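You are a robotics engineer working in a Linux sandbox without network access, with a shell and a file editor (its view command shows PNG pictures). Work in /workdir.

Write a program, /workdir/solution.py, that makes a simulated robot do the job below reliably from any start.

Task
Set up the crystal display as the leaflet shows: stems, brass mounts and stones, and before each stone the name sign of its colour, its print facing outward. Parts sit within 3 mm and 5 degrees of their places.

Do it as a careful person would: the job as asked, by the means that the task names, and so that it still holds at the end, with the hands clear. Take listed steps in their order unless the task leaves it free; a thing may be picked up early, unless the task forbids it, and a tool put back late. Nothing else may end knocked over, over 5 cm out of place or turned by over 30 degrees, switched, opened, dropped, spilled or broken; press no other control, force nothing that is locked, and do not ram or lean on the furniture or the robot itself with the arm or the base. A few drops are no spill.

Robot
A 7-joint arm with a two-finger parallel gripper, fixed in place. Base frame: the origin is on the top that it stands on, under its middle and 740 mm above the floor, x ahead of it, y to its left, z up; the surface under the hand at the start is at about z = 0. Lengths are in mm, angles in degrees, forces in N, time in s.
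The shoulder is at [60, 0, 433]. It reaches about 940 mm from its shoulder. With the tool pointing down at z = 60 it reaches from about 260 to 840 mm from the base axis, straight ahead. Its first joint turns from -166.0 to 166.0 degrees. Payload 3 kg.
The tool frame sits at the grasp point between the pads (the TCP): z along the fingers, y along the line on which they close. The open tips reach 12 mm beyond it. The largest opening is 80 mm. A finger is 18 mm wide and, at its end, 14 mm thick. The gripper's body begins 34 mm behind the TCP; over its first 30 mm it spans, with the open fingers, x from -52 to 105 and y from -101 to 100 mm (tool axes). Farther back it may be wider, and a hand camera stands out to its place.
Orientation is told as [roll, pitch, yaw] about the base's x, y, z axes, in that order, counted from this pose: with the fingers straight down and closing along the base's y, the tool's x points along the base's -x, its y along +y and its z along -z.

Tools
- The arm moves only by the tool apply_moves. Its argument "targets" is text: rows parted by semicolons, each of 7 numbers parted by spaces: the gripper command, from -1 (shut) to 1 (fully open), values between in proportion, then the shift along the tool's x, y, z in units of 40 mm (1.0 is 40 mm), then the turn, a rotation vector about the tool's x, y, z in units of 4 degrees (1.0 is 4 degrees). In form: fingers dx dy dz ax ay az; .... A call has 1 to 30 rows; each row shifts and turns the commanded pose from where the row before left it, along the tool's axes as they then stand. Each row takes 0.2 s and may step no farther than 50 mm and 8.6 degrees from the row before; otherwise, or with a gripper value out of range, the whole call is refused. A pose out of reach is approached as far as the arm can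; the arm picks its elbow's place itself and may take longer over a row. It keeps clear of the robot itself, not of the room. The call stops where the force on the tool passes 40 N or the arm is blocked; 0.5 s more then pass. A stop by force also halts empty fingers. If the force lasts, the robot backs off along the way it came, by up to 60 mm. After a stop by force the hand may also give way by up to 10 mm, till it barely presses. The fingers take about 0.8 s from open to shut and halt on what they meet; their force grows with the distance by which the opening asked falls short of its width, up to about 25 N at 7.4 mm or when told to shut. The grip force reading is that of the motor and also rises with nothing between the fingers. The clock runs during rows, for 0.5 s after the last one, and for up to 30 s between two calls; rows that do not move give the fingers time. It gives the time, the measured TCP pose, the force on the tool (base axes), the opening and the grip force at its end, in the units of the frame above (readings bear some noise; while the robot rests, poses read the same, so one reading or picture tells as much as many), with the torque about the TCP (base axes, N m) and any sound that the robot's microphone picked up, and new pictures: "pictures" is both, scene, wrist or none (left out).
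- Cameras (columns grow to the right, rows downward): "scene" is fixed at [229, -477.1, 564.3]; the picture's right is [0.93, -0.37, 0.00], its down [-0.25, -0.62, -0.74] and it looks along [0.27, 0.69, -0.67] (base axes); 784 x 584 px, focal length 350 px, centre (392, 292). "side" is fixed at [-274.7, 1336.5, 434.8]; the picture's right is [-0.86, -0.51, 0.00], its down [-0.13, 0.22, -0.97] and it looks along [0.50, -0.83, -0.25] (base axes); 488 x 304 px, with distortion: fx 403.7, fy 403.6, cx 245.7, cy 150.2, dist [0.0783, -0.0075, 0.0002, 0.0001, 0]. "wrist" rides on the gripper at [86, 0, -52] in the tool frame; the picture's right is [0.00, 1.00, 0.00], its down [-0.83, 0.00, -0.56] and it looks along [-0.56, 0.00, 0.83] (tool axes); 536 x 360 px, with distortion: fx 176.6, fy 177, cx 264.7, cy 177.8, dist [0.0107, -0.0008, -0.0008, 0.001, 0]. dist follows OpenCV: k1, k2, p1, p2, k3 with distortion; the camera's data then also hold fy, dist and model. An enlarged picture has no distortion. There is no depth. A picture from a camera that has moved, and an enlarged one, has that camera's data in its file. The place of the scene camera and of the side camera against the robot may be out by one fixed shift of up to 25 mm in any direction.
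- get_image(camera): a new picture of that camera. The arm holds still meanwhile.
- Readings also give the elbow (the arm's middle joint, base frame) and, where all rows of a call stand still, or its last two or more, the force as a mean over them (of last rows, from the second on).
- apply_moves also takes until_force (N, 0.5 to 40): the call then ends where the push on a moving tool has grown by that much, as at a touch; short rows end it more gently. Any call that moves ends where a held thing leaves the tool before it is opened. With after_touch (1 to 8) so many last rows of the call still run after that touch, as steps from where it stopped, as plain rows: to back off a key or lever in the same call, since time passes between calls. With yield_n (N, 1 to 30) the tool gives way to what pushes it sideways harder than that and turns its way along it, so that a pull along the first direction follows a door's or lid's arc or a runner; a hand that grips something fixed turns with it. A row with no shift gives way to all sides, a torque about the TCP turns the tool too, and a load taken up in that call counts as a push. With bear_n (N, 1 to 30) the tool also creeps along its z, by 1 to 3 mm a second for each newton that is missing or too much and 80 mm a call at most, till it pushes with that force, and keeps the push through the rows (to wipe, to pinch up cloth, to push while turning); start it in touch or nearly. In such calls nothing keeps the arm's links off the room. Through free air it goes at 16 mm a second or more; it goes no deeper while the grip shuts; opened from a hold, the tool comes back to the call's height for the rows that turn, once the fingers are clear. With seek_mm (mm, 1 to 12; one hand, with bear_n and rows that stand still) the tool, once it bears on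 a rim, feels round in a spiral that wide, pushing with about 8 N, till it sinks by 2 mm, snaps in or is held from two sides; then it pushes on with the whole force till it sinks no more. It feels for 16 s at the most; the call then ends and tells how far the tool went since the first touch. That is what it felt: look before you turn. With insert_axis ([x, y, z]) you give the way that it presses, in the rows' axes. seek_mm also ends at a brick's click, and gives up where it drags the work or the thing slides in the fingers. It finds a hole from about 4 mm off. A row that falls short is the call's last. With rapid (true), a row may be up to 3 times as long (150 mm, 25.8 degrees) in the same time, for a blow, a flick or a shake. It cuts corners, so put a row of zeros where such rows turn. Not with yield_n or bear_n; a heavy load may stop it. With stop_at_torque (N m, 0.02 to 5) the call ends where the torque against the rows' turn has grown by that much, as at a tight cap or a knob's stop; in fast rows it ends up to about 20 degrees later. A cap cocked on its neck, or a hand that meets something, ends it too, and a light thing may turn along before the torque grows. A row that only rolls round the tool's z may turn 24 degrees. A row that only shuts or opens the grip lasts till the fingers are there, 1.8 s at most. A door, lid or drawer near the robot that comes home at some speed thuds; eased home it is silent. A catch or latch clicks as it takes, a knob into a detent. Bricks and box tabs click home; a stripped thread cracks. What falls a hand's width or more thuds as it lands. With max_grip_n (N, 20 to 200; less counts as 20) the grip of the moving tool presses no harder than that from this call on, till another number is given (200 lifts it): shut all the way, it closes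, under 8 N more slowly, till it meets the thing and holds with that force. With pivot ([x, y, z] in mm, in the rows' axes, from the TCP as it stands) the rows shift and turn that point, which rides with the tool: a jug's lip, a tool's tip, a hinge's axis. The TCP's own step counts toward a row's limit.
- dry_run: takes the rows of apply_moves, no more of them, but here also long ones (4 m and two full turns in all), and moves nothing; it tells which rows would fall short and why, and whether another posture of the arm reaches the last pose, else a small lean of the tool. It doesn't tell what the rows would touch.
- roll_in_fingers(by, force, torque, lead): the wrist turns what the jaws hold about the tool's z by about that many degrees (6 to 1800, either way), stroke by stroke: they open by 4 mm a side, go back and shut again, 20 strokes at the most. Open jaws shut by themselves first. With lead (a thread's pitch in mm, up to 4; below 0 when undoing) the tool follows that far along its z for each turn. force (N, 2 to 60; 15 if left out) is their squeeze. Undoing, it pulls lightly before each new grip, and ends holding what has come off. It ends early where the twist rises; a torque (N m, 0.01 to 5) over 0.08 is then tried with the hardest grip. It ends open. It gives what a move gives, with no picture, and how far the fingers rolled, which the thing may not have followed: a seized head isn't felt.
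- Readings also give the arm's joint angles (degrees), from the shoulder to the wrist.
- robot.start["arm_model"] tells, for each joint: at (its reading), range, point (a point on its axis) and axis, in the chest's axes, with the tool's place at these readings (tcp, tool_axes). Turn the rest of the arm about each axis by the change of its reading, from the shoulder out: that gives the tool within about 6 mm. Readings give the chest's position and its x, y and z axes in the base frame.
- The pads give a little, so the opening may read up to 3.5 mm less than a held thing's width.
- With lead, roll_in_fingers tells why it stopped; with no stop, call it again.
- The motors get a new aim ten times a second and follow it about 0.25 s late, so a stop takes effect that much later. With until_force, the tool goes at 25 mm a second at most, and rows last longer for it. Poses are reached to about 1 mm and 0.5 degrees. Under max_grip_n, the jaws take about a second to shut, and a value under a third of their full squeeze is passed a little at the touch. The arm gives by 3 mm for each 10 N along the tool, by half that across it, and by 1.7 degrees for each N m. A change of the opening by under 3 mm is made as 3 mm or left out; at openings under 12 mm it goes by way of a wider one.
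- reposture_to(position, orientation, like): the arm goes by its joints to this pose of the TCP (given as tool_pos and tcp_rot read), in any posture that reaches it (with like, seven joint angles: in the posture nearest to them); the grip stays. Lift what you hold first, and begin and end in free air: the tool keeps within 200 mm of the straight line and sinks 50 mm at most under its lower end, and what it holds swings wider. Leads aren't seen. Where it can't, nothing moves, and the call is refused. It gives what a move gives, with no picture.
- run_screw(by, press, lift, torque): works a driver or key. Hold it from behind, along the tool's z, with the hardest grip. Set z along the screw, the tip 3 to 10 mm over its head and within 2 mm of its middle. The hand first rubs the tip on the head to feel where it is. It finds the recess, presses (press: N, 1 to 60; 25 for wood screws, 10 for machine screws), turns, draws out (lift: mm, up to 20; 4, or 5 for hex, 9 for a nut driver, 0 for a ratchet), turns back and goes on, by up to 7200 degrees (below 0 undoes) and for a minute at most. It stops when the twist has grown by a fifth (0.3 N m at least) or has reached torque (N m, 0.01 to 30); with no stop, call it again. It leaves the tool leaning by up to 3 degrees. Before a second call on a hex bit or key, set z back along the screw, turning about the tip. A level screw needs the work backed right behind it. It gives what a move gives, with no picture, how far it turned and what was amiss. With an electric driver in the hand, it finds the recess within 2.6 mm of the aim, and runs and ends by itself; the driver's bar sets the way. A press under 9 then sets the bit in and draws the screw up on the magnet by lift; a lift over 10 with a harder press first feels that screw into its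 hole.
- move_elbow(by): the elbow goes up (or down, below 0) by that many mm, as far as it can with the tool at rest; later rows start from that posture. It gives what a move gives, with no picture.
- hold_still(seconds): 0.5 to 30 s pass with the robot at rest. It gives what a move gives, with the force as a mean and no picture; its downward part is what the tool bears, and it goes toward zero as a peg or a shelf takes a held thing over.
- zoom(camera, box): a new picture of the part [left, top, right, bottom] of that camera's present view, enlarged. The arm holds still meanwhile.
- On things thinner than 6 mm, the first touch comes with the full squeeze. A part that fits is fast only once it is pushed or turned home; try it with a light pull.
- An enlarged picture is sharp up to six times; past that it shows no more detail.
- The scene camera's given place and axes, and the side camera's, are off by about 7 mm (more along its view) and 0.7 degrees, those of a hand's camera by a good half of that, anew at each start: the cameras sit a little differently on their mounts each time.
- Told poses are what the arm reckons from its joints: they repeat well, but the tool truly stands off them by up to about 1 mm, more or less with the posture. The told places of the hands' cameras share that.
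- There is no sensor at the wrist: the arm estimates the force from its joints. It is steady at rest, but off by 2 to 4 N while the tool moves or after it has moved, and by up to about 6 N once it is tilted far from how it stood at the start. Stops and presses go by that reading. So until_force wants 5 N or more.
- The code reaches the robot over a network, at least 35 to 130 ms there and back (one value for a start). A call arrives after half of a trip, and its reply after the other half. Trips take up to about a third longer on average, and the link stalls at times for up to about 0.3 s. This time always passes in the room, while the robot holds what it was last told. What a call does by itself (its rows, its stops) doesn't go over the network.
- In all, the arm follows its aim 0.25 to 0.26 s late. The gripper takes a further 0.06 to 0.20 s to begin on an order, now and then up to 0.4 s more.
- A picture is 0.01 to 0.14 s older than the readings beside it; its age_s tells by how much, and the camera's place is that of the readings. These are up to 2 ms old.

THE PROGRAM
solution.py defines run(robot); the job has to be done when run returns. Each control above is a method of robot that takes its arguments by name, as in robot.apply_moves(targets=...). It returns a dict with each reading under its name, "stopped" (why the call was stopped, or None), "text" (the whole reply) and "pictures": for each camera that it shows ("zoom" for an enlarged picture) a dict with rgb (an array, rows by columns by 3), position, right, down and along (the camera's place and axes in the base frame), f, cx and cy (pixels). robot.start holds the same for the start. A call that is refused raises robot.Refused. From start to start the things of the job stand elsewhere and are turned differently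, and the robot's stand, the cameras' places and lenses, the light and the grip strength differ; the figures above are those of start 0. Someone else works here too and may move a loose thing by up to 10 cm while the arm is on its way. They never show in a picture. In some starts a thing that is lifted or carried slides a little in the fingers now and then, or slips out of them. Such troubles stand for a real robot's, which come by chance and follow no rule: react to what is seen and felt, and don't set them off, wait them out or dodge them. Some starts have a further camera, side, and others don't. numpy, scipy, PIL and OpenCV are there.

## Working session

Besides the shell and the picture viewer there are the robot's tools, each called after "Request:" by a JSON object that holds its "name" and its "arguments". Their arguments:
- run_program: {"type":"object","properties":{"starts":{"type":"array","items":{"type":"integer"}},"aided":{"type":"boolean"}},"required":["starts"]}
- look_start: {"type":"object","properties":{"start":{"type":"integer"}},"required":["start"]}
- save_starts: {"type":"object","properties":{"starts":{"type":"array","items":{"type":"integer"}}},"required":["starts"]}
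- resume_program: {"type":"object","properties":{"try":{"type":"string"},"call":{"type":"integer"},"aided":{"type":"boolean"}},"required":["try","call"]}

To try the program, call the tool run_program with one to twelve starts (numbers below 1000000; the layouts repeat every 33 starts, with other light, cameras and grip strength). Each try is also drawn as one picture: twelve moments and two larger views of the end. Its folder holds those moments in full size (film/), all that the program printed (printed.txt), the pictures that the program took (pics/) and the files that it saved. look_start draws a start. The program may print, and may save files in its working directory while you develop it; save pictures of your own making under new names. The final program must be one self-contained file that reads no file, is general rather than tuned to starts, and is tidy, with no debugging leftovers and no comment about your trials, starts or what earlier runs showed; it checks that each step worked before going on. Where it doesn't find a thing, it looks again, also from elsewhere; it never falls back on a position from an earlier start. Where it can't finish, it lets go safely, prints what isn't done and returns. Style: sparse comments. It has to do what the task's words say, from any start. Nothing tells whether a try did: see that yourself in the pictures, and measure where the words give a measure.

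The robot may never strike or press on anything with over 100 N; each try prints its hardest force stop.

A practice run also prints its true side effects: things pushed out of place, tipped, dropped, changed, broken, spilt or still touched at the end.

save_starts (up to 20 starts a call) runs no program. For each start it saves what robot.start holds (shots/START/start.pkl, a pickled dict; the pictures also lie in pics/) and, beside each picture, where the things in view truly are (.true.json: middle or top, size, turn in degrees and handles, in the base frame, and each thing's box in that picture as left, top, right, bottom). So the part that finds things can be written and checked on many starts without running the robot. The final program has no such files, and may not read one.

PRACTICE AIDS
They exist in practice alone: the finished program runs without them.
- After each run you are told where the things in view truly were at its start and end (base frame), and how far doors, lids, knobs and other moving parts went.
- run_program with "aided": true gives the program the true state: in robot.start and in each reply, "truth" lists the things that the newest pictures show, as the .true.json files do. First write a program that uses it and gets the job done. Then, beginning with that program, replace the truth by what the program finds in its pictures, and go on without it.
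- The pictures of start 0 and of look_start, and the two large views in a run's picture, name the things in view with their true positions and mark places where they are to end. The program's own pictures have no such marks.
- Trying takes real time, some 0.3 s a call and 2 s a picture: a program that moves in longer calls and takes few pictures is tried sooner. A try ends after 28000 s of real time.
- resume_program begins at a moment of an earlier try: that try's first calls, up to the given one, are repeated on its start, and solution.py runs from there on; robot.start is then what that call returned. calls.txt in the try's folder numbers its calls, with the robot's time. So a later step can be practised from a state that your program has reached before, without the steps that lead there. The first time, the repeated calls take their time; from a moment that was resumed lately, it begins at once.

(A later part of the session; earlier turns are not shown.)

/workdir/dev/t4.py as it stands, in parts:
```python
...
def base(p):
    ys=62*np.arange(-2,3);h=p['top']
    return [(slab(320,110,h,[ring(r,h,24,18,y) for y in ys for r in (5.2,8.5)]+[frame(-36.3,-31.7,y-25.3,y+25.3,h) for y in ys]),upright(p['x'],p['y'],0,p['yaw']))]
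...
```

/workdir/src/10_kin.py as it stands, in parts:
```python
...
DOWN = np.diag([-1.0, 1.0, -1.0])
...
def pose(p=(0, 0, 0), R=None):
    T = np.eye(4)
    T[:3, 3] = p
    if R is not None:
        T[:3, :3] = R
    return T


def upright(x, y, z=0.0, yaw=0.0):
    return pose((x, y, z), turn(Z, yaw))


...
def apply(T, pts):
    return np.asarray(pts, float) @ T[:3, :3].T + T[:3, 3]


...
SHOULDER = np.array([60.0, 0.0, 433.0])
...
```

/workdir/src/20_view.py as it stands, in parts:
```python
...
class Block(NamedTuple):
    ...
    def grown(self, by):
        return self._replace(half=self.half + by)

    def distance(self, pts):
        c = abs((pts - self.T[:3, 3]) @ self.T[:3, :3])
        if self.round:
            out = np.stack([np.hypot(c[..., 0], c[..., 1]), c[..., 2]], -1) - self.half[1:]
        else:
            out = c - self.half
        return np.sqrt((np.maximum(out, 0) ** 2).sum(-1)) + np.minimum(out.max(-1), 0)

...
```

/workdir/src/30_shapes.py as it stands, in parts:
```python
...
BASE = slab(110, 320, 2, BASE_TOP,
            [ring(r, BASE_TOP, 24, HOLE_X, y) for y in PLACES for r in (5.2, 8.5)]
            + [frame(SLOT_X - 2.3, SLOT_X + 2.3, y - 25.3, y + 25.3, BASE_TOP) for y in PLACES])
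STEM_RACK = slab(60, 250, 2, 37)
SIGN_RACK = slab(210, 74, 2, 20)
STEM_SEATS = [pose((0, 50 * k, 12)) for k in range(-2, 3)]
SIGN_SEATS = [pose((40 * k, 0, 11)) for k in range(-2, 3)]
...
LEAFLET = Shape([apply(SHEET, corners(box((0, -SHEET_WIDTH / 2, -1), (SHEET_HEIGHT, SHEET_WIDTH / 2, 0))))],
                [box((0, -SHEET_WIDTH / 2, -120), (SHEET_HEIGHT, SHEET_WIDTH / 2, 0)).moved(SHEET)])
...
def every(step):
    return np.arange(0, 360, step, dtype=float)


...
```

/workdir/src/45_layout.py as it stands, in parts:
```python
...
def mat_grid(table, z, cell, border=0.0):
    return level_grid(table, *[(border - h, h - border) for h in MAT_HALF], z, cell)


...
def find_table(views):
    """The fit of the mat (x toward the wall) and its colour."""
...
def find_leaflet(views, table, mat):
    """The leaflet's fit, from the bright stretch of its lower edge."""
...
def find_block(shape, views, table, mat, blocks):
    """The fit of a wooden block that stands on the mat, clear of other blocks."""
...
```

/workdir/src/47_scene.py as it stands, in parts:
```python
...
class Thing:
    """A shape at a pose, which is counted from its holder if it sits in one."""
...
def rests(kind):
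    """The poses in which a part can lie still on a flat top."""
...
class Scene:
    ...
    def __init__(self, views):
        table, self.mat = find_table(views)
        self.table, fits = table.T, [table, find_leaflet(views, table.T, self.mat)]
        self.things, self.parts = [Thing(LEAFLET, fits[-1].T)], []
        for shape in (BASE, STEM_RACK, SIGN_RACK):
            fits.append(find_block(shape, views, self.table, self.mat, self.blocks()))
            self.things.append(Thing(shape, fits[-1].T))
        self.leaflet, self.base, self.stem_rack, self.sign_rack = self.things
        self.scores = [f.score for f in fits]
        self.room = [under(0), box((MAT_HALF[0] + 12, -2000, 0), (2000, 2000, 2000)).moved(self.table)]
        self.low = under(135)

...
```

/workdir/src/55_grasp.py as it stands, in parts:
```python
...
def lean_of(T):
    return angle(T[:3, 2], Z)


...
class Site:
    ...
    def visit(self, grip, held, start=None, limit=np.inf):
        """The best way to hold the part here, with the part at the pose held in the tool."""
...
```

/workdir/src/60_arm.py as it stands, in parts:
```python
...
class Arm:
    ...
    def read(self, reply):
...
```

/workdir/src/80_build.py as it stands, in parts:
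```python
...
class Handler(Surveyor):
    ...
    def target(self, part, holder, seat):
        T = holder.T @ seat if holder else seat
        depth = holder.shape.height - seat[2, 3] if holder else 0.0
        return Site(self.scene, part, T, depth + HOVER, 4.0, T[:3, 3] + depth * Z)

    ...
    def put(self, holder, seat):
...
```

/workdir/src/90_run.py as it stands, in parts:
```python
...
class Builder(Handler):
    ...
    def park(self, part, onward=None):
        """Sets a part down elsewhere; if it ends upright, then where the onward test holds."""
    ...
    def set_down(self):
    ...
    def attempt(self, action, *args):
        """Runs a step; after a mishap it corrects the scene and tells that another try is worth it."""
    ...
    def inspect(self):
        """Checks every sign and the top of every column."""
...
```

```bash
cd /workdir; cat src/90_run.py; cat mk.sh; cat dev/log.py dev/truthlog.py dev/log2.py dev/lib.py dev/show.py dev/t15.py
```

```text
# ---------------------------------------------------------------- the job

class Place:
    """A seat of the display, with the part that belongs into it."""

    def __init__(self, kind, colour, seat, below=None):
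        self.kind, self.colour, self.seat, self.below = kind, colour, seat, below
        self.part = None


def places_of(design):
    """Signs, stems, mounts and stones; within each step the order leaves the hand most room."""
    signs = [Place(SIGN, colour, pose((SLOT_X, y, BASE_TOP - SIGN.depth))) for (colour, _), y in zip(design, PLACES)]
    stems = [Place(STEMS[n], None, pose((HOLE_X, y, BASE_TOP - STEMS[n].depth))) for (_, n), y in zip(design, PLACES)]
    mounts = [Place(MOUNT, None, pose((0, 0, p.kind.shape.height - MOUNT.depth)), p) for p in stems]
    stones = [Place(STONES[c], c, pose((0, 0, MOUNT.shape.height - STONES[c].depth)), p)
              for (c, _), p in zip(design, mounts)]
    rising = np.argsort([n for _, n in design], kind='stable')
    return ([signs[k] for k in (2, 0, 4, 1, 3)] + [stems[k] for k in rising[::-1]]
            + [mounts[k] for k in rising] + [stones[k] for k in rising])


class Builder(Handler):
    """Builds the display, clearing the way and mending mishaps as it goes."""

    places = ()

    def holder(self, place):
        return place.below.part if place.below else self.scene.base

    def spare(self, kind, colour):
        used = [p.part for p in self.places]
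        return [p for p in self.scene.parts if p.kind is kind and p.colour == colour and p not in used]

    def parking(self, part):
        """Holders and seats where a part can be set down in between, the roomiest first."""
        scene = self.scene
        rack, seats = {'sign': (scene.sign_rack, SIGN_SEATS), 'stem': (scene.stem_rack, STEM_SEATS)}.get(
            part.kind.name, (None, None))
        if rack:
            taken = [p.local[:3, 3] for p in scene.parts if p.holder is rack]
            seats = [s for s in seats if all(np.linalg.norm(s[:3, 3] - t) > 15 for t in taken)]
            seats.sort(key=lambda s: abs(np.linalg.norm((rack.T @ s)[:2, 3]) - 480))
            return [(rack, s @ upright(0, 0, 0, t)) for s in seats for t in (0, 180)[:1 + (rack is scene.sign_rack)]]
        pts = mat_grid(scene.table, 0, 25.0, 70).reshape(-1, 3)
        blocks = scene.blocks(part) + [b.grown(25) for b in scene.base.blocks]
        room = np.min([b.distance(pts + z * Z) for b in blocks for z in (15, 85)], 0)
        merit = (np.minimum(room, 130) - 0.5 * np.maximum(abs(np.linalg.norm(pts - SHOULDER * X, axis=1) - 470), 90)
                 - 0.04 * np.linalg.norm(pts - part.middle, axis=1))
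        spots = []
        for k in np.argsort(-merit)[:300]:
            if len(spots) < 2 and room[k] > 45 and all(np.linalg.norm(pts[k] - s) > 120 for s in spots):
                spots.append(pts[k])
        poses = [(np.eye(4), (0, 25))] + [(R, every(45)) for R in rests(part.kind)
                                         if 30 < lean_of(R) < lean_of(part.T) - 30]
        return [(None, upright(*s, yaw) @ R) for R, yaws in poses for s in spots for yaw in yaws]

    def park(self, part, onward=None):
        """Sets a part down elsewhere; if it ends upright, then where the onward test holds."""
        for holder, seat in self.parking(part):
            plan = self.plan(part, holder, seat)
            with self.scene.supposing({part: (holder, seat)}):
                good = plan and (not onward or lean_of(seat) > 30 or onward())
            if good:
                self.take(part, plan)
                self.put(holder, seat)
                return True
        return False

    def dig_out(self, part, onward=None):
        """Parks a part, or else the nearest loose thing that may be in the way."""
        near = [p for p in self.scene.parts if p is not part and not p.holder
                and np.linalg.norm(p.middle - part.middle) < 140]
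        near.sort(key=lambda p: np.linalg.norm(p.middle - part.middle))
        return self.park(part, onward) or any(self.park(p) for p in near)

    def make_room(self):
        """Moves those loose parts beforehand that signs and stems would shut in."""
        scene = self.scene
        for part in [p for p in scene.parts if not p.holder and scene.base.blocks[0].distance(p.middle) < 110]:
            for _ in range(3):
                with scene.supposing(self.furnished()):
                    spots = self.parking(part)[:2]
                    free = any(plan and plan.cost < 7.5 for plan in (self.plan(part, *s) for s in spots))
                if free or part not in scene.parts or not self.attempt(self.dig_out, part):
                    break

    def furnished(self):
        """Signs and stems as they will stand in the base."""
        moves = {}
        for place in self.places:
            spare = [p for p in self.spare(place.kind, place.colour) if p not in moves]
            if spare and not place.below and not place.part:
                moves[spare[0]] = self.scene.base, place.seat
        return moves

    def shift_for(self, holder, works):
        """A sign to pull at and a small shift of its holder after which the test holds."""
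        scene = self.scene
        handles = sorted((p for p in scene.parts if p.holder is holder and p.kind is SIGN),
                         key=lambda p: np.linalg.norm(p.local[:2, 3]))
        others = [b for t in scene.things + scene.parts if t.root is not holder for b in t.blocks] + STAND[1:2]
        rim = balls_of(holder.shape, holder.T)
        away = unit((holder.middle - SHOULDER) * [1, 1, 0])
        for length, heading in itertools.product((30, 44), (0, 30, -30, 60, -60, 90, -90, 120, -120, 150, -150, 180)):
            shift = length * turn(Z, heading) @ away
            if hand_gaps([pose(shift * part) for part in (0.5, 1)], rim, others).min() > 5:
                with scene.supposing({holder: shifted(holder.T, shift)}):
                    good = works()
                handle = good and next((h for h in handles if self.plan_drag(h, shift)), None)
                if handle:
                    return handle, shift
        return None, None

    def reach_sign(self, part, place):
        """Makes way for a sign that can't go straight into its slot."""
        scene = self.scene

        def direct():
            return self.plan(part, scene.base, place.seat)

        if self.park(part, direct):
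            return True
        for holder in (scene.sign_rack, scene.base):
            if not holder.origin:
                handle, shift = self.shift_for(holder, direct)
                if handle:
                    holder.origin = [holder.T]
                    self.drag(handle, shift)
                    return True
        return self.dig_out(part, direct)

    def restore_base(self):
        base = self.scene.base
        for _ in range(3):
            shift = (base.origin[0] - base.T)[:3, 3] * [1, 1, 0]
            handles = sorted((p for p in self.scene.parts if p.holder is base and p.kind is SIGN),
                             key=lambda p: abs(p.local[1, 3]))
            handle = next((h for h in handles if np.linalg.norm(shift) > 1 and self.plan_drag(h, shift)), None)
            if handle:
                self.drag(handle, shift + 0.5 * unit(shift))

    def fill(self, place):
        """One move toward filling a place; tells whether any could be made."""
        holder = self.holder(place)
        if self.part:
            part = self.part
            if part.kind is not place.kind or part.colour != place.colour or part.trials > 2:
                return self.set_down()
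        else:
            parts = self.spare(place.kind, place.colour)
            if not parts:
                return self.search(place.kind, place.colour)
            parts.sort(key=lambda p: (p.holder is not holder, p.root is self.scene.base, lean_of(p.T) > 30,
                                      np.linalg.norm(p.middle - holder.middle)))
            part, plan = next(((p, plan) for p in parts for plan in [self.plan(p, holder, place.seat)] if plan),
                              (parts[0], None))
            if not plan and part.kind is SIGN:
                return self.reach_sign(part, place)
            if not plan:
                return any(self.dig_out(p, lambda: self.plan(p, holder, place.seat)) for p in parts)
            self.take(part, plan)
        part.trials += 1
        self.put(holder, place.seat)
        place.part = part
        return True

    def set_down(self):
        part = self.part
        part.T, part.trials = self.arm.T @ self.held, 0
        for holder, seat in self.parking(part):
            if self.target(part, holder, seat).visit(self.grip, self.held, self.arm.q):
                self.put(holder, seat)
                return True
        return self.lay_down()

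    def attempt(self, action, *args):
        """Runs a step; after a mishap it corrects the scene and tells that another try is worth it."""
        try:
            return action(*args)
        except Trouble as trouble:
            print('Trouble:', trouble)
            if isinstance(trouble, Mishap):
                part = trouble.part
                for place in self.places:
                    if place.part and place.part.rests_on(part):
                        place.part = None
                if isinstance(trouble, Missing):
                    self.forget(part)
            return True

    def complete(self, place, tries):
        for _ in range(tries):
            if place.part or not self.holder(place) or not self.attempt(self.fill, place):
                return

    def build(self):
        self.places = places_of(self.take_stock())
        signs = self.places[:len(PLACES)]
        self.make_room()
        signs.sort(key=self.urgency)
        for again in range(3):
            for place in signs:
                self.complete(place, 8)
            if self.scene.base.origin and not again:
                self.attempt(self.restore_base)
            for place in self.places[len(PLACES):]:
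                self.complete(place, 8)
            self.inspect()
            if all(place.part for place in self.places):
                return

    def urgency(self, place):
        """Signs go first if they are shut in or are best gripped by their ends; the middle one leads."""
        plans = [self.plan(p, self.scene.base, place.seat) for p in self.spare(SIGN, place.colour)]
        if not any(plans):
            return 1
        return 2 * (plans[0].grip.width < 20 and place.seat[1, 3] != 0)

    def inspect(self):
        """Checks every sign and the top of every column."""
        tops = [p.part for p in self.places if p.part and not any(q.below is p and q.part for q in self.places)]
        base = self.scene.base
        for y in (-90, 0, 90):
            near = [p for p in tops if abs((inv(base.T) @ p.T)[1, 3] - y) < 50]
            if near:
                view = self.see(np.concatenate([p.points for p in near] + [apply(base.T, ring(70, 0, 8, 0, y))]), 260,
                                along(base.T[:3, :3] @ [1, 0, -1.2], 30))
                self.check_seat(base, view)
                for part in near:
                    if not self.sits(part, view):
                        self.attempt(self.examine, part)

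    def finish(self):
        if self.part:
            self.attempt(self.set_down)
        self.arm.slide(shifted(self.arm.T, max(0, 320 - self.arm.T[2, 3]) * Z), until_force=10)
        for place in self.places:
            if not place.part:
                print('Not done:', Thing(place.kind.shape, place.seat, place.kind, place.colour))


def run(robot):
    builder = Builder(robot)
    try:
        builder.build()
    except Trouble as trouble:
        print('Not done:', trouble)
    builder.finish()
#!/bin/sh
cd /workdir; cat src/*.py dev/log.py dev/truthlog.py dev/log2.py $1 > solution.py; python -m pyflakes solution.py 2>/dev/null | grep -v -E 'redefinition|multiple imports'; python -c "import ast;ast.parse(open('solution.py').read())"


import pickle,time,traceback,sys
np.set_printoptions(suppress=True,precision=2,linewidth=160)
_look=Arm.look;SHOTS=[];FITS=[];T0=time.time()
def look(self,around=None,border=1.15):
    v=_look(self,around,border);v.n=len(SHOTS);d=v.__dict__.copy();del d['smooth'];d['rgb']=cv2.imencode('.png',v.rgb)[1] if v.n<0 else v.rgb;SHOTS.append(('',d));return v
Arm.look=look
SHAPES={id(BASE):'BASE',id(STEM_RACK):'STEM_RACK',id(SIGN_RACK):'SIGN_RACK',id(LEAFLET):'LEAFLET',id(SIGN.shape):'SIGN.shape',id(MOUNT.shape):'MOUNT.shape'}
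SHAPES.update({id(k.shape):'STEMS[%d].shape'%n for n,k in STEMS.items()});SHAPES.update({id(k.shape):'STONES["%s"].shape'%n for n,k in STONES.items()})
_fit=fit
def fit(shape,T,views,ways,spread,blocks=(),trust=None):
    f=_fit(shape,T,views,ways,spread,blocks,trust);who=sys._getframe(1).f_code.co_name
    if who in('refit','refined'): who=sys._getframe(2).f_code.co_name
    if who[0]!='<' and who not in('explain','count_stems','find_block'):
        v=views[-1];name=SHAPES.get(id(shape),'?')
        FITS.append((v.n,who,name,T,f.T,np.array(ways),spread,trust,list(map(tuple,blocks)),v.T))
        A=v.tool[:3,:3].T if 'hold' in who else np.eye(3)
        print('   fit#%d %s %s score %.2f seen %.2f d'%(v.n,who,name[:14],f.score,f.seen),A@(apply(f.T,shape.middle)-apply(T,shape.middle)),A@rotvec(f.T[:3,:3]@T[:3,:3].T))
    return f
_slide=Arm.slide
def slide(self,goal,step=20.0,rest=0,**o):
    a=self.T;r=_slide(self,goal,step,rest,**o)
    print('   slide',goal[:3,3]-a[:3,3],o or '','miss',self.T[:3,3]-goal[:3,3],'F',self.force.round(1),'w %.1f'%self.opening,self.stopped or '',self.reply.get('sound') or '')
    return r
Arm.slide=slide
_hop=Arm.hop
def hop(self,q):
    if not hasattr(self.robot,'_rp'):
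        rp=self.robot._rp=self.robot.reposture_to
        def wrapped(**k):
            try: return rp(**k)
            except Exception as e: print('   REFUSED',e,self.q.round(),np.round(k['like']),np.round(k['position']),np.round(k['orientation']));raise
        self.robot.reposture_to=wrapped
    r=_hop(self,q)
    if not r or abs(self.q-q).max()>10: print('   hop',r,(self.q-q).round(),self.stopped)
    return r
Arm.hop=hop
def dump(S):
    sc=S.scene
    pickle.dump((SHOTS,S.arm.error,dict(table=sc.table,mat=sc.mat,things=[t.T for t in sc.things],parts=[(p.kind.name,p.shape.height,p.colour,p.T) for p in sc.parts]),FITS),open('shots.pkl','wb'))
    print('END real %.0f clock %.0f'%(time.time()-T0,S.arm.reply['clock']));print('\n'*3000)
_ex=Scene.explain
def explain(self,blob,views,*a):
    s,t=_ex(self,blob,views,*a)
    if len(views)==1 and t: print('   blob#%d'%blob.view.n,blob.colour,'%.2f'%s,t,t.T[:3,3].round(1),round(yaw_of(t.T)),'tilt %d'%angle(t.T[:3,2],Z))
    return s,t
Scene.explain=explain
_pm=Surveyor.print_misses
def pm(self,sign,view):
    r=_pm(self,sign,view);print('   print#%d'%view.n,None if r is None else r.round());return r
Surveyor.print_misses=pm

KNOWN={}
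def watch(robot):
    def note(r):
        for t in r.get('truth') or []:
            c=np.array(t['centre']);L=KNOWN.setdefault(t['name'],[])
            if not L or min(np.linalg.norm(c-p) for p in L)>3:
                if L: print('      truth',t['name'],c,'yaw',t['yaw'],'tilt',t['tilt'])
                L.append(c)
    note(robot.start)
    for name in ('zoom','get_image','apply_moves','reposture_to'):
        def mk(f,name):
            def g(**k):
                r=f(**k);note(r)
                if 'heard' in r['text'] or 'sound' in r['text'] or 'microph' in r['text']: print('      SOUND',{k:v for k,v in r.items() if 'sound' in k or 'hear' in k})
                return r
            return g
        setattr(robot,name,mk(getattr(robot,name),name))

def _wrap(cls,name,before=None,after=None):
    f=getattr(cls,name)
    def g(self,*a,**k):
        if before: before(self,*a)
        r=f(self,*a,**k)
        if after: after(self,r,*a)
        return r
    setattr(cls,name,g)
clock=lambda s:'t=%.0f'%s.arm.reply['clock']
_wrap(Handler,'grasp',lambda s,p,plan:print('TAKE',p,p.T[:3,3].round(),'cost %.1f'%plan.cost,tuple(plan.grip),'tilt %d'%angle(plan.take.at[:3,2],-Z),clock(s)))
_wrap(Handler,'put',lambda s,h,seat:print('PUT',s.part,((h.T@seat) if h else seat)[:3,3].round(1),'on',(h if h.kind else 'block') if h else 'mat',clock(s)))
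_wrap(Handler,'feel_in',None,lambda s,r,mouth,n:print('FEEL',s.part,r,(s.arm.T-mouth)[:3,3],'toolx',mouth[:2,0].round(1),'pecks',PECKS[0]))
_wrap(Handler,'check_hold',None,lambda s,r,v:r and print('SLID',s.part,s.held[:3,3]))
_wrap(Handler,'sits',None,lambda s,r,p,v:print('SITS' if r else 'NOTSITS',p,(p.T-p.home)[:3,3]+(p.T-p.home)[:3,:3]@p.shape.middle,'lean %.1f'%lean_of(p.T)))
_wrap(Handler,'drag',lambda s,h,d:print('DRAG',h,d,h.holder.T[:3,3],yaw_of(h.holder.T)),lambda s,r,h,d:print('DRAGGED',h.holder.T[:3,3],yaw_of(h.holder.T)))
_wrap(Surveyor,'review',None,lambda s,r,v:r and print('REVIEW news #%d'%v.n))
_wrap(Surveyor,'forget',lambda s,p:print('FORGET',p,p.T[:3,3].round(),clock(s)))
_wrap(Surveyor,'take_stock',None,lambda s,r:print('STOCK',r,'base',s.scene.base.T[:3,3],yaw_of(s.scene.base.T),[(str(p),p.T[:2,3].round().tolist()) for p in s.scene.parts if not p.holder],clock(s)))
PECKS=[0];_nt=next_try
def next_try(tried,spread):
    PECKS[0]=len(tried)+1;return _nt(tried,spread)
def run(robot):
    watch(robot);B=Builder(robot)
    try:
        try: B.build()
        except Trouble as t: print('Not done:',t)
        B.finish();print('BASE',B.scene.base.T[:3,3],yaw_of(B.scene.base.T))
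    except Exception: print(traceback.format_exc())
    dump(B)
import sys,glob,time,json; sys.path.insert(0,'/workdir/dev')
from sheet import *
for _f in sorted(glob.glob('/workdir/src/*.py')): exec(compile(open(_f).read(),_f,'exec'))
np.set_printoptions(suppress=True,precision=2,linewidth=160)
def load(run):
    return [View(p,p['tool'],p['width']) for p in pickle.load(open(f'/workdir/runs/{run}/shots.pkl','rb'))]
def bright(v,k=1):
    im=cv2.resize(v.rgb[...,::-1],None,fx=k,fy=k,interpolation=cv2.INTER_CUBIC)
    return (255*(im/255.)**.6).astype('u1')
def draw(im,v,shape,T,k=1,col=(0,255,0),blocks=()):
    e=Edges(shape,T,v,blocks)
    for u in e.uv: cv2.circle(im,tuple(np.round(((u+.5)*k-.5)*16).astype(int)),8*(k>1)+4,col,-1,cv2.LINE_AA,4)
def load2(run):
    d=pickle.load(open(f'/workdir/runs/{run}/shots.pkl','rb'));out=[]
    for tag,dd in d[0]:
        v=View.__new__(View);v.__dict__.update(dd);v.smooth=cv2.GaussianBlur(v.rgb.astype(np.float32),(0,0),.7);v.tag=tag;out.append(v)
    return (out,)+tuple(d[1:])
def truth(st):
    tr={}
    for f in glob.glob(f'/workdir/shots/{st%33}/pics/*.true.json'):
        for t in json.load(open(f))['things']: tr[tuple(t['centre'])]=t
    return list(tr.values())
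def tile(ims,cols,size=(536,360),out='/tmp/a.png'):
    ims=[cv2.resize(i,size,interpolation=cv2.INTER_AREA) for i in ims];ims+=[ims[0]*0]*(-len(ims)%cols)
    cv2.imwrite(out,np.vstack([np.hstack(ims[k:k+cols]) for k in range(0,len(ims),cols)]))
DESIGN=[('purple',60),('pink',90),('green',120),('blue',90),('yellow',60)]
def world(st):
    sc=pickle.load(open('/workdir/dev/worlds.pkl','rb'))[st];S=Scene.__new__(Scene);S.table=sc['table'];S.mat=sc['mat']
    S.things=[Thing(s,T) for s,T in zip((LEAFLET,BASE,STEM_RACK,SIGN_RACK),sc['things'])];S.leaflet,S.base,S.stem_rack,S.sign_rack=S.things;S.parts=[]
    S.room=[under(0),box((MAT_HALF[0]+12,-2000,0),(2000,2000,2000)).moved(S.table)];S.low=under(66)
    for k,h,c,T in sc['parts']:
        kind={'sign':SIGN,'mount':MOUNT,'stem':STEMS.get(int(h)),'stone':STONES.get(c)}[k];hold={'sign':S.sign_rack,'stem':S.stem_rack}.get(k)
        t=Thing(kind.shape,T,kind,c,hold);t.T=T;S.parts.append(t)
    return S
def topview(S,extra=(),k=0.55,c=(330,-20),size=(640,420)):
    im=np.full((size[1],size[0],3),40,'u1');P=lambda p:np.int32(np.c_[size[0]/2-(p[:,1]-c[1])*k,size[1]/2-(p[:,0]-c[0])*k])
    cv2.polylines(im,[P(apply(S.table,frame(-378,378,-578,578,0)))],True,(90,130,170))
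    for b in S.blocks():
        pts=apply(b.T,ring(b.half[0],0,16)) if b.round else corners(b)
        cv2.polylines(im,[cv2.convexHull(P(pts))],True,(200,200,200) if any(b is s for s in STAND) else (80,200,255))
    for T,balls,col in extra:
        for q,r in zip(P(apply(T,balls[:,:3])),balls[:,3]): cv2.circle(im,tuple(map(int,q)),int(r*k),col)
    return im
from lib import *
# show.py run n [n..] : pictures with the fits made on them
V,err,sc,F=load2(sys.argv[1]);ims=[];k=1
for n in map(int,sys.argv[2:]):
    v=V[n];im=bright(v,k)
    last={}
    for f in F:
        if f[0]==n: last.setdefault((f[1],f[2]),f)
    for f in last.values():
        v.T=f[9];v.eye=v.T[:3,3]
        if f[2]!='?': draw(im,v,eval(f[2]),f[4],k,(0,255,0),[Block(*b) for b in f[8]])
    cv2.putText(im,str(n),(5,20),0,.7,(255,255,255));ims.append(im)
tile(ims,min(3,len(ims)) if len(ims)!=4 else 2,(536,360) if len(ims)>4 else (804,540))
from lib import *
def go(st):
    S=world(st);S.low=under(68);B=Builder.__new__(Builder);B.scene=S;out=[];t0=time.time()
    def do(part,holder,seat):
        p=plan_transfer(B.source(part),B.target(part,holder,seat))
        out.append('%4.1f%s'%(p.cost,('s' if p.grip.drop else 'e') if p.grip.width==50 else ' ') if p else ' --  ')
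        part.holder=holder;part.local=seat;part.done=1
        return part
    find=lambda kind,c=None:next(p for p in S.parts if p.kind is kind and p.colour==c and not getattr(p,'done',0))
    for k in (2,0,4,1,3): do(find(SIGN,DESIGN[k][0]),S.base,pose((SLOT_X,PLACES[k],BASE_TOP-SIGN.depth)))
    out.append('|');top={}
    for k in (2,1,3,0,4): top[k]=do(find(STEMS[DESIGN[k][1]]),S.base,pose((HOLE_X,PLACES[k],BASE_TOP-18)))
    out.append('|')
    for k in (0,4,1,3,2): top[k]=do(find(MOUNT),top[k],pose((0,0,DESIGN[k][1]-MOUNT.depth)))
    out.append('|')
    for k in (0,4,1,3,2): do(find(STONES[DESIGN[k][0]],DESIGN[k][0]),top[k],pose((0,0,20.2)))
    print('%2d'%st,''.join(out),'%.0fs'%(time.time()-t0),S.base.T[:2,3].round(),'%.0f'%yaw_of(S.base.T),flush=True)
import multiprocessing as mp
with mp.Pool(2) as P: P.map(go,[int(a) for a in sys.argv[1:]] or range(20),1)
```

```bash
cd /workdir; python - <<'E'
p='src/90_run.py';s=open(p).read()
old=s[s.index("    def parking(self, part):"):s.index("    def park(self, part, onward=None):")]
new='''    def clearings(self, part):
        """Two roomy spots on the mat within easy reach."""
        scene = self.scene
        pts = mat_grid(scene.table, 0, 25.0, 70).reshape(-1, 3)
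        blocks = scene.blocks(part) + [b.grown(25) for b in scene.base.blocks]
        room = np.min([b.distance(pts + z * Z) for b in blocks for z in (15, 85)], 0)
        merit = (np.minimum(room, 130) - 0.5 * np.maximum(abs(np.linalg.norm(pts - SHOULDER * X, axis=1) - 470), 90)
                 - 0.04 * np.linalg.norm(pts - part.middle, axis=1))
        spots = []
        for k in np.argsort(-merit)[:300]:
            if len(spots) < 2 and room[k] > 45 and all(np.linalg.norm(pts[k] - s) > 120 for s in spots):
                spots.append(pts[k])
        return spots

    def parking(self, part):
        """Holders and seats where a part can be set down in between, the roomiest first."""
        scene = self.scene
        rack, seats = {'sign': (scene.sign_rack, SIGN_SEATS), 'stem': (scene.stem_rack, STEM_SEATS)}.get(
            part.kind.name, (None, None))
        if rack:
            taken = [p.local[:3, 3] for p in scene.parts if p.holder is rack]
            seats = [s for s in seats if all(np.linalg.norm(s[:3, 3] - t) > 15 for t in taken)]
            seats.sort(key=lambda s: abs(np.linalg.norm((rack.T @ s)[:2, 3]) - 480))
            return [(rack, s @ upright(0, 0, 0, t)) for s in seats for t in (0, 180)[:1 + (rack is scene.sign_rack)]]
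        poses = [(np.eye(4), (0, 25))] + [(R, every(45)) for R in rests(part.kind)
                                         if 30 < lean_of(R) < lean_of(part.T) - 30]
        spots = self.clearings(part)
        return [(None, upright(*s, yaw) @ R) for R, yaws in poses for s in spots for yaw in yaws]

'''
s=s.replace(old,new)
old=s[s.index("    def set_down(self):"):s.index("    def attempt(self")]
new='''    def set_down(self):
        """Frees the hand: parks the part or, failing that, lowers it onto the mat as it hangs."""
        part = self.part
        part.T, part.trials = self.arm.T @ self.held, 0
        hanging = pose(R=DOWN) @ self.held
        height = max(-apply(hanging, part.shape.points)[:, 2].min(), 14)
        anyhow = [(None, upright(*s[:2], height, yaw) @ hanging) for s in self.clearings(part) for yaw in every(60)]
        for holder, seat in self.parking(part) + anyhow:
            if self.target(part, holder, seat).visit(self.grip, self.held, self.arm.q):
                self.put(holder, seat)
                return True
        return False

'''
s=s.replace(old,new)
s=s.replace("            self.inspect()\n","            self.attempt(self.inspect)\n")
open(p,'w').write(s)
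p='src/47_scene.py';s=open(p).read()
s=s.replace("""        table, self.mat = find_table(views)
        self.table, fits = table.T, [table, find_leaflet(views, table.T, self.mat)]
        self.things, self.parts = [Thing(LEAFLET, fits[-1].T)], []
        for shape in (BASE, STEM_RACK, SIGN_RACK):
            fits.append(find_block(shape, views, self.table, self.mat, self.blocks()))
            self.things.append(Thing(shape, fits[-1].T))
        self.leaflet, self.base, self.stem_rack, self.sign_rack = self.things
        self.scores = [f.score for f in fits]
""","""        table, self.mat = find_table(views)
        self.table = table.T
        self.things, self.parts = [Thing(LEAFLET, find_leaflet(views, self.table, self.mat).T)], []
        for shape in (BASE, STEM_RACK, SIGN_RACK):
            self.things.append(Thing(shape, find_block(shape, views, self.table, self.mat, self.blocks()).T))
        self.leaflet, self.base, self.stem_rack, self.sign_rack = self.things
""")
open(p,'w').write(s)
E
./mk.sh
```

```text
(no output)
```

Request:
{"name": "run_program", "arguments": {"starts": [2,3,11], "aided": true}}

```text
start 2: the program ran to its end; ended at 862 s after 648 calls; force stops 0; side effects: none; picture: runs/018_start2/film.png
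truly, at the start (base frame, mm): short brass stem middle [316.0, 264.0, 42.0], turned -43.0 degrees; brass mount middle [483.0, 82.0, 13.0], turned -18.0 degrees; purple amethyst stone middle [849.0, -290.0, 33.0], turned -75.0 degrees; purple name sign middle [605.0, -203.0, 28.0], turned -55.0 degrees; medium brass stem middle [244.0, 332.0, 57.0], turned -43.0 degrees; brass mount middle [262.0, -17.0, 13.0], turned -83.0 degrees; pink rose quartz stone middle [630.0, -355.0, 22.0], turned 109.0 degrees; pink name sign middle [670.0, -157.0, 28.0], turned -55.0 degrees; long brass stem middle [207.0, 366.0, 72.0], turned -43.0 degrees; brass mount middle [124.0, 300.0, 13.0], turned 141.0 degrees; green malachite stone middle [850.0, -164.0, 29.0], turned -111.0 degrees; green name sign middle [539.0, -249.0, 28.0], turned -55.0 degrees; medium brass stem middle [353.0, 229.0, 57.0], turned -43.0 degrees; brass mount middle [456.0, 358.0, 13.0], turned 89.0 degrees; blue lapis stone middle [709.0, -251.0, 35.0], turned -28.0 degrees; blue name sign middle [637.0, -180.0, 28.0], turned -55.0 degrees
truly, at the end (base frame, mm): short brass stem middle [532.0, -110.0, 44.0], turned -120.0 degrees; brass mount middle [533.0, -110.0, 75.0], turned -47.0 degrees; purple amethyst stone middle [357.0, 65.0, 114.0], turned 135.0 degrees; purple name sign middle [320.0, 28.0, 40.0], turned -45.0 degrees; medium brass stem middle [400.0, 21.0, 59.0], turned -105.0 degrees; brass mount middle [357.0, 65.0, 74.0], turned -23.0 degrees; pink rose quartz stone middle [399.0, 21.0, 133.0], turned 109.0 degrees; pink name sign middle [363.0, -15.0, 40.0], turned -45.0 degrees; long brass stem middle [444.0, -23.0, 74.0], turned -120.0 degrees; brass mount middle [444.0, -23.0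, 134.0], turned 67.0 degrees; green malachite stone middle [445.0, -23.0, 170.0], turned 65.0 degrees; green name sign middle [408.0, -60.0, 40.0], turned -45.0 degrees; medium brass stem middle [488.0, -66.0, 59.0], turned -76.0 degrees; brass mount middle [488.0, -67.0, 105.0], turned 29.0 degrees; blue lapis stone middle [488.0, -67.0, 147.0], turned -45.0 degrees; blue name sign middle [451.0, -103.0, 40.0], turned -45.0 degrees

start 3: the program ran to its end; ended at 881 s after 623 calls; force stops 0; side effects: crystal green is still touched; picture: runs/018_start3/film.png
truly, at the start (base frame, mm): short brass stem middle [316.0, 254.0, 42.0], turned -39.0 degrees; brass mount middle [424.0, 178.0, 13.0], turned 111.0 degrees; purple amethyst stone middle [717.0, -298.0, 33.0], turned 53.0 degrees; purple name sign middle [608.0, -132.0, 28.0], turned -48.0 degrees; medium brass stem middle [238.0, 317.0, 57.0], turned -39.0 degrees; brass mount middle [484.0, 113.0, 13.0], turned 138.0 degrees; pink rose quartz stone middle [323.0, -227.0, 22.0], turned -112.0 degrees; pink name sign middle [667.0, -78.0, 28.0], turned -48.0 degrees; long brass stem middle [199.0, 348.0, 72.0], turned -39.0 degrees; brass mount middle [352.0, 339.0, 13.0], turned 65.0 degrees; green malachite stone middle [528.0, 23.0, 29.0], turned 141.0 degrees; green name sign middle [549.0, -186.0, 28.0], turned -48.0 degrees; medium brass stem middle [355.0, 222.0, 57.0], turned -39.0 degrees; brass mount middle [223.0, 211.0, 13.0], turned -23.0 degrees; blue lapis stone middle [476.0, -257.0, 35.0], turned 34.0 degrees; blue name sign middle [637.0, -105.0, 28.0], turned -48.0 degrees
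truly, at the end (base frame, mm): short brass stem middle [497.0, -75.0, 44.0], turned -135.0 degrees; brass mount middle [321.0, 100.0, 74.0], turned 141.0 degrees; purple amethyst stone middle [321.0, 101.0, 114.0], turned -105.0 degrees; purple name sign middle [284.0, 64.0, 40.0], turned -45.0 degrees; medium brass stem middle [365.0, 57.0, 59.0], turned -75.0 degrees; brass mount middle [497.0, -76.0, 74.0], turned 154.0 degrees; pink rose quartz stone middle [366.0, 56.0, 133.0], turned -66.0 degrees; pink name sign middle [328.0, 20.0, 40.0], turned -45.0 degrees; long brass stem middle [408.0, 13.0, 74.0], turned -105.0 degrees; brass mount middle [408.0, 13.0, 135.0], turned 20.0 degrees; green malachite stone middle [374.0, 63.0, 323.0], turned -66.0 degrees; green name sign middle [372.0, -24.0, 40.0], turned -45.0 degrees; medium brass stem middle [452.0, -31.0, 59.0], turned -76.0 degrees; brass mount middle [452.0, -31.0, 105.0], turned -66.0 degrees; blue lapis stone middle [452.0, -32.0, 147.0], turned 45.0 degrees; blue name sign middle [415.0, -68.0, 40.0], turned -46.0 degrees

start 11: the program ran to its end; ended at 892 s after 661 calls; force stops 0; side effects: none; picture: runs/018_start11/film.png
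truly, at the start (base frame, mm): short brass stem middle [301.0, 279.0, 42.0], turned -45.0 degrees; brass mount middle [391.0, 363.0, 13.0], turned 148.0 degrees; purple amethyst stone middle [784.0, -132.0, 33.0], turned -37.0 degrees; purple name sign middle [604.0, -150.0, 28.0], turned -43.0 degrees; medium brass stem middle [230.0, 350.0, 57.0], turned -45.0 degrees; brass mount middle [424.0, 176.0, 13.0], turned -80.0 degrees; pink rose quartz stone middle [729.0, -193.0, 22.0], turned -56.0 degrees; pink name sign middle [658.0, -92.0, 28.0], turned -43.0 degrees; long brass stem middle [194.0, 385.0, 72.0], turned -45.0 degrees; brass mount middle [53.0, 294.0, 13.0], turned 170.0 degrees; green malachite stone middle [863.0, -197.0, 29.0], turned -178.0 degrees; green name sign middle [549.0, -209.0, 28.0], turned -43.0 degrees; medium brass stem middle [336.0, 244.0, 57.0], turned -45.0 degrees; brass mount middle [90.0, 416.0, 13.0], turned -62.0 degrees; blue lapis stone middle [437.0, -275.0, 35.0], turned -95.0 degrees; blue name sign middle [631.0, -121.0, 28.0], turned -43.0 degrees
truly, at the end (base frame, mm): short brass stem middle [497.0, -75.0, 44.0], turned -135.0 degrees; brass mount middle [497.0, -75.0, 75.0], turned 72.0 degrees; purple amethyst stone middle [320.0, 101.0, 114.0], turned -165.0 degrees; purple name sign middle [284.0, 64.0, 40.0], turned -45.0 degrees; medium brass stem middle [365.0, 57.0, 59.0], turned 0.0 degrees; brass mount middle [320.0, 101.0, 74.0], turned -49.0 degrees; pink rose quartz stone middle [365.0, 57.0, 133.0], turned 170.0 degrees; pink name sign middle [328.0, 20.0, 40.0], turned -45.0 degrees; long brass stem middle [408.0, 13.0, 74.0], turned -120.0 degrees; brass mount middle [453.0, -31.0,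 105.0], turned 66.0 degrees; green malachite stone middle [409.0, 13.0, 170.0], turned 3.0 degrees; green name sign middle [371.0, -24.0, 40.0], turned -45.0 degrees; medium brass stem middle [453.0, -31.0, 59.0], turned -75.0 degrees; brass mount middle [408.0, 12.0, 134.0], turned -152.0 degrees; blue lapis stone middle [454.0, -31.0, 147.0], turned -45.0 degrees; blue name sign middle [416.0, -68.0, 40.0], turned -45.0 degrees
```

```bash
cd /workdir; for s in 2 3 11; do echo == $s; grep -E -v '^\s*$' runs/018_start$s/printed.txt | grep -E 'FEEL|SITS|Trouble|Not done|SLID|FORGET|REVIEW|END|Trace|Error' | cut -c1-130 | awk '/^FEEL/{printf "%s ", $NF; next} /^SITS/{next} {print}'; done; grep -E -v '^\s*$' runs/018_start3/printed.txt | tail -60 | cut -c1-170
```

```text
== 2
3 1 1 3 6 2 1 1 1 1 1 1 1 1 1 1 1 1 1 1 1 END real 711 clock 862
== 3
1 1 1 2 1 1 1 1 1 1 1 1 1 1 1 1 1 1 1 SLID green stone [-1.18 -0.17 26.37]
Trouble: the green stone sits too awkwardly in the fingers
Trouble: the green stone sits too awkwardly in the fingers
Trouble: the green stone sits too awkwardly in the fingers
NOTSITS yellow stone [ 0.57 -1.71 -0.31] lean 0.0
NOTSITS yellow stone [ 0.57 -1.7  -0.31] lean 0.0
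NOTSITS yellow stone [ 0.57 -1.71 -0.31] lean 0.0
Trouble: the yellow stone is not where it was
FORGET yellow stone [496. -78.  82.] t=850
NOTSITS blue stone [-0.96 -1.81 -0.41] lean 0.0
NOTSITS blue stone [-0.96 -1.81 -0.41] lean 0.0
NOTSITS blue stone [-0.96 -1.81 -0.41] lean 0.0
Trouble: the blue stone is not where it was
FORGET blue stone [451. -34. 112.] t=854
Trouble: the green stone sits too awkwardly in the fingers
Trouble: the green stone sits too awkwardly in the fingers
Trouble: the green stone sits too awkwardly in the fingers
Trouble: the green stone sits too awkwardly in the fingers
Trouble: the green stone sits too awkwardly in the fingers
Trouble: the green stone sits too awkwardly in the fingers
Not done: yellow stone
Not done: blue stone
Not done: green stone
END real 725 clock 880
== 11
4 1 6 2 1 3 1 1 1 1 1 1 1 1 1 1 1 1 1 1 1 END real 737 clock 892
   fit#150 measure MOUNT.shape score 0.61 seen 1.00 d [-0.76 -0.04 -0.  ] [ 0.03 -0.52  0.  ]
   fit#150 measure MOUNT.shape score 0.61 seen 1.00 d [ 0.    0.21 -0.21] [-0.01  0.41 -0.02]
SITS mount [-0.79 -0.   -0.06] lean 0.0
   fit#151 check_seat BASE score 0.84 seen 0.45 d [0.14 0.17 0.71] [ 0.    0.   -0.03]
   fit#151 measure SIGN.shape score 0.75 seen 0.63 d [-0.13 -0.13 -0.01] [0. 0. 0.]
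SITS green sign [-0.13 -0.13 -0.01] lean 0.0
   fit#151 measure MOUNT.shape score 0.69 seen 1.00 d [-0.48 -0.03 -0.04] [0. 0. 0.]
SITS mount [-0.48 -0.03 -0.04] lean 0.0
      truth green malachite stone [364. -44. 302.] yaw -6.0 tilt 30
   fit#152 check_seat BASE score 0.82 seen 0.35 d [-0.14 -0.41 -0.31] [0.   0.   0.07]
   fit#152 measure SIGN.shape score 0.83 seen 0.64 d [-0.06 -0.12 -0.01] [0. 0. 0.]
SITS purple sign [-0.06 -0.12 -0.01] lean 0.0
   fit#152 measure SIGN.shape score 0.75 seen 0.65 d [-0.07 -0.28 -0.02] [0. 0. 0.]
SITS pink sign [-0.07 -0.28 -0.02] lean 0.0
   fit#152 measure STONES["purple score 0.70 seen 0.79 d [-0.34 -0.36 -0.06] [0. 0. 0.]
SITS purple stone [-0.34 -0.36 -0.06] lean 0.0
   fit#152 measure STONES["pink"] score 0.83 seen 0.78 d [ 0.85 -0.25 -0.03] [0. 0. 0.]
SITS pink stone [ 0.85 -0.25 -0.03] lean 0.0
PUT green stone [407.8  11.7 142.5] on mount t=870
Trouble: the green stone sits too awkwardly in the fingers
PUT green stone [407.8  11.7 142.5] on mount t=870
Trouble: the green stone sits too awkwardly in the fingers
PUT green stone [407.8  11.7 142.5] on mount t=870
Trouble: the green stone sits too awkwardly in the fingers
      truth green malachite stone [ 422. -143.  256.] yaw -36.0 tilt 30
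   fit#153 check_seat BASE score 0.88 seen 0.55 d [-0.26  0.1  -0.63] [ 0.    0.   -0.01]
   fit#153 measure SIGN.shape score 0.76 seen 0.65 d [-0.29 -0.11 -0.03] [0. 0. 0.]
SITS yellow sign [-0.29 -0.11 -0.03] lean 0.0
   fit#153 measure SIGN.shape score 0.68 seen 0.63 d [-0.37 -0.44 -0.05] [0. 0. 0.]
SITS blue sign [-0.37 -0.44 -0.05] lean 0.0
   fit#153 measure MOUNT.shape score 0.60 seen 1.00 d [ 0.12 -0.63 -0.06] [0. 0. 0.]
   fit#153 measure MOUNT.shape score 0.61 seen 1.00 d [ 0.1  -0.59 -0.  ] [ 0.62  0.1  -0.  ]
   fit#153 measure MOUNT.shape score 0.61 seen 1.00 d [ 0.08  0.11 -0.12] [0.04 0.   0.  ]
SITS mount [ 0.12 -0.63 -0.06] lean 0.0
   fit#153 measure MOUNT.shape score 0.61 seen 1.00 d [-0.7   0.05 -0.05] [0. 0. 0.]
   fit#153 measure MOUNT.shape score 0.62 seen 1.00 d [-0.73 -0.   -0.  ] [ 0.   -0.49  0.  ]
   fit#153 measure MOUNT.shape score 0.62 seen 1.00 d [ 0.04  0.21 -0.22] [-0.07  0.25  0.01]
SITS mount [-0.7   0.05 -0.05] lean 0.0
      truth green malachite stone [ 321. -137.  355.] yaw -36.0 tilt 30
   fit#154 check_seat BASE score 0.83 seen 0.69 d [-0.2  -0.41  0.15] [0.   0.   0.03]
   fit#154 measure SIGN.shape score 0.69 seen 0.65 d [-0.15 -0.29 -0.03] [0. 0. 0.]
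SITS green sign [-0.15 -0.29 -0.03] lean 0.0
   fit#154 measure MOUNT.shape score 0.69 seen 1.00 d [-0.49  0.05 -0.07] [0. 0. 0.]
SITS mount [-0.49  0.05 -0.07] lean 0.0
   fit#155 check_seat BASE score 0.82 seen 0.30 d [-0.01  1.28  0.34] [ 0.    0.   -0.07]
   fit#155 measure SIGN.shape score 0.76 seen 0.61 d [ 0.88  0.58 -0.01] [0. 0. 0.]
SITS purple sign [ 0.88  0.58 -0.01] lean 0.0
   fit#155 measure SIGN.shape score 0.70 seen 0.63 d [ 0.53  0.58 -0.01] [0. 0. 0.]
SITS pink sign [ 0.53  0.58 -0.01] lean 0.0
   fit#155 measure STONES["purple score 0.70 seen 0.74 d [-0.17 -0.11 -0.04] [0. 0. 0.]
SITS purple stone [-0.17 -0.11 -0.04] lean 0.0
   fit#155 measure STONES["pink"] score 0.66 seen 1.00 d [ 0.99 -0.24  0.01] [0. 0. 0.]
SITS pink stone [ 0.99 -0.24  0.01] lean 0.0
      truth green malachite stone [374.  63. 323.] yaw -66.0 tilt 30
   slide [ 0.   0.  17.2] {'until_force': 10} miss [-0.4 -0.6  0.7] F [-0.3 -1.4 -0.3] w 38.6  
Not done: yellow stone
Not done: blue stone
Not done: green stone
BASE [395.07  -0.01   0.21] 44.870205774870975
END real 725 clock 880
```

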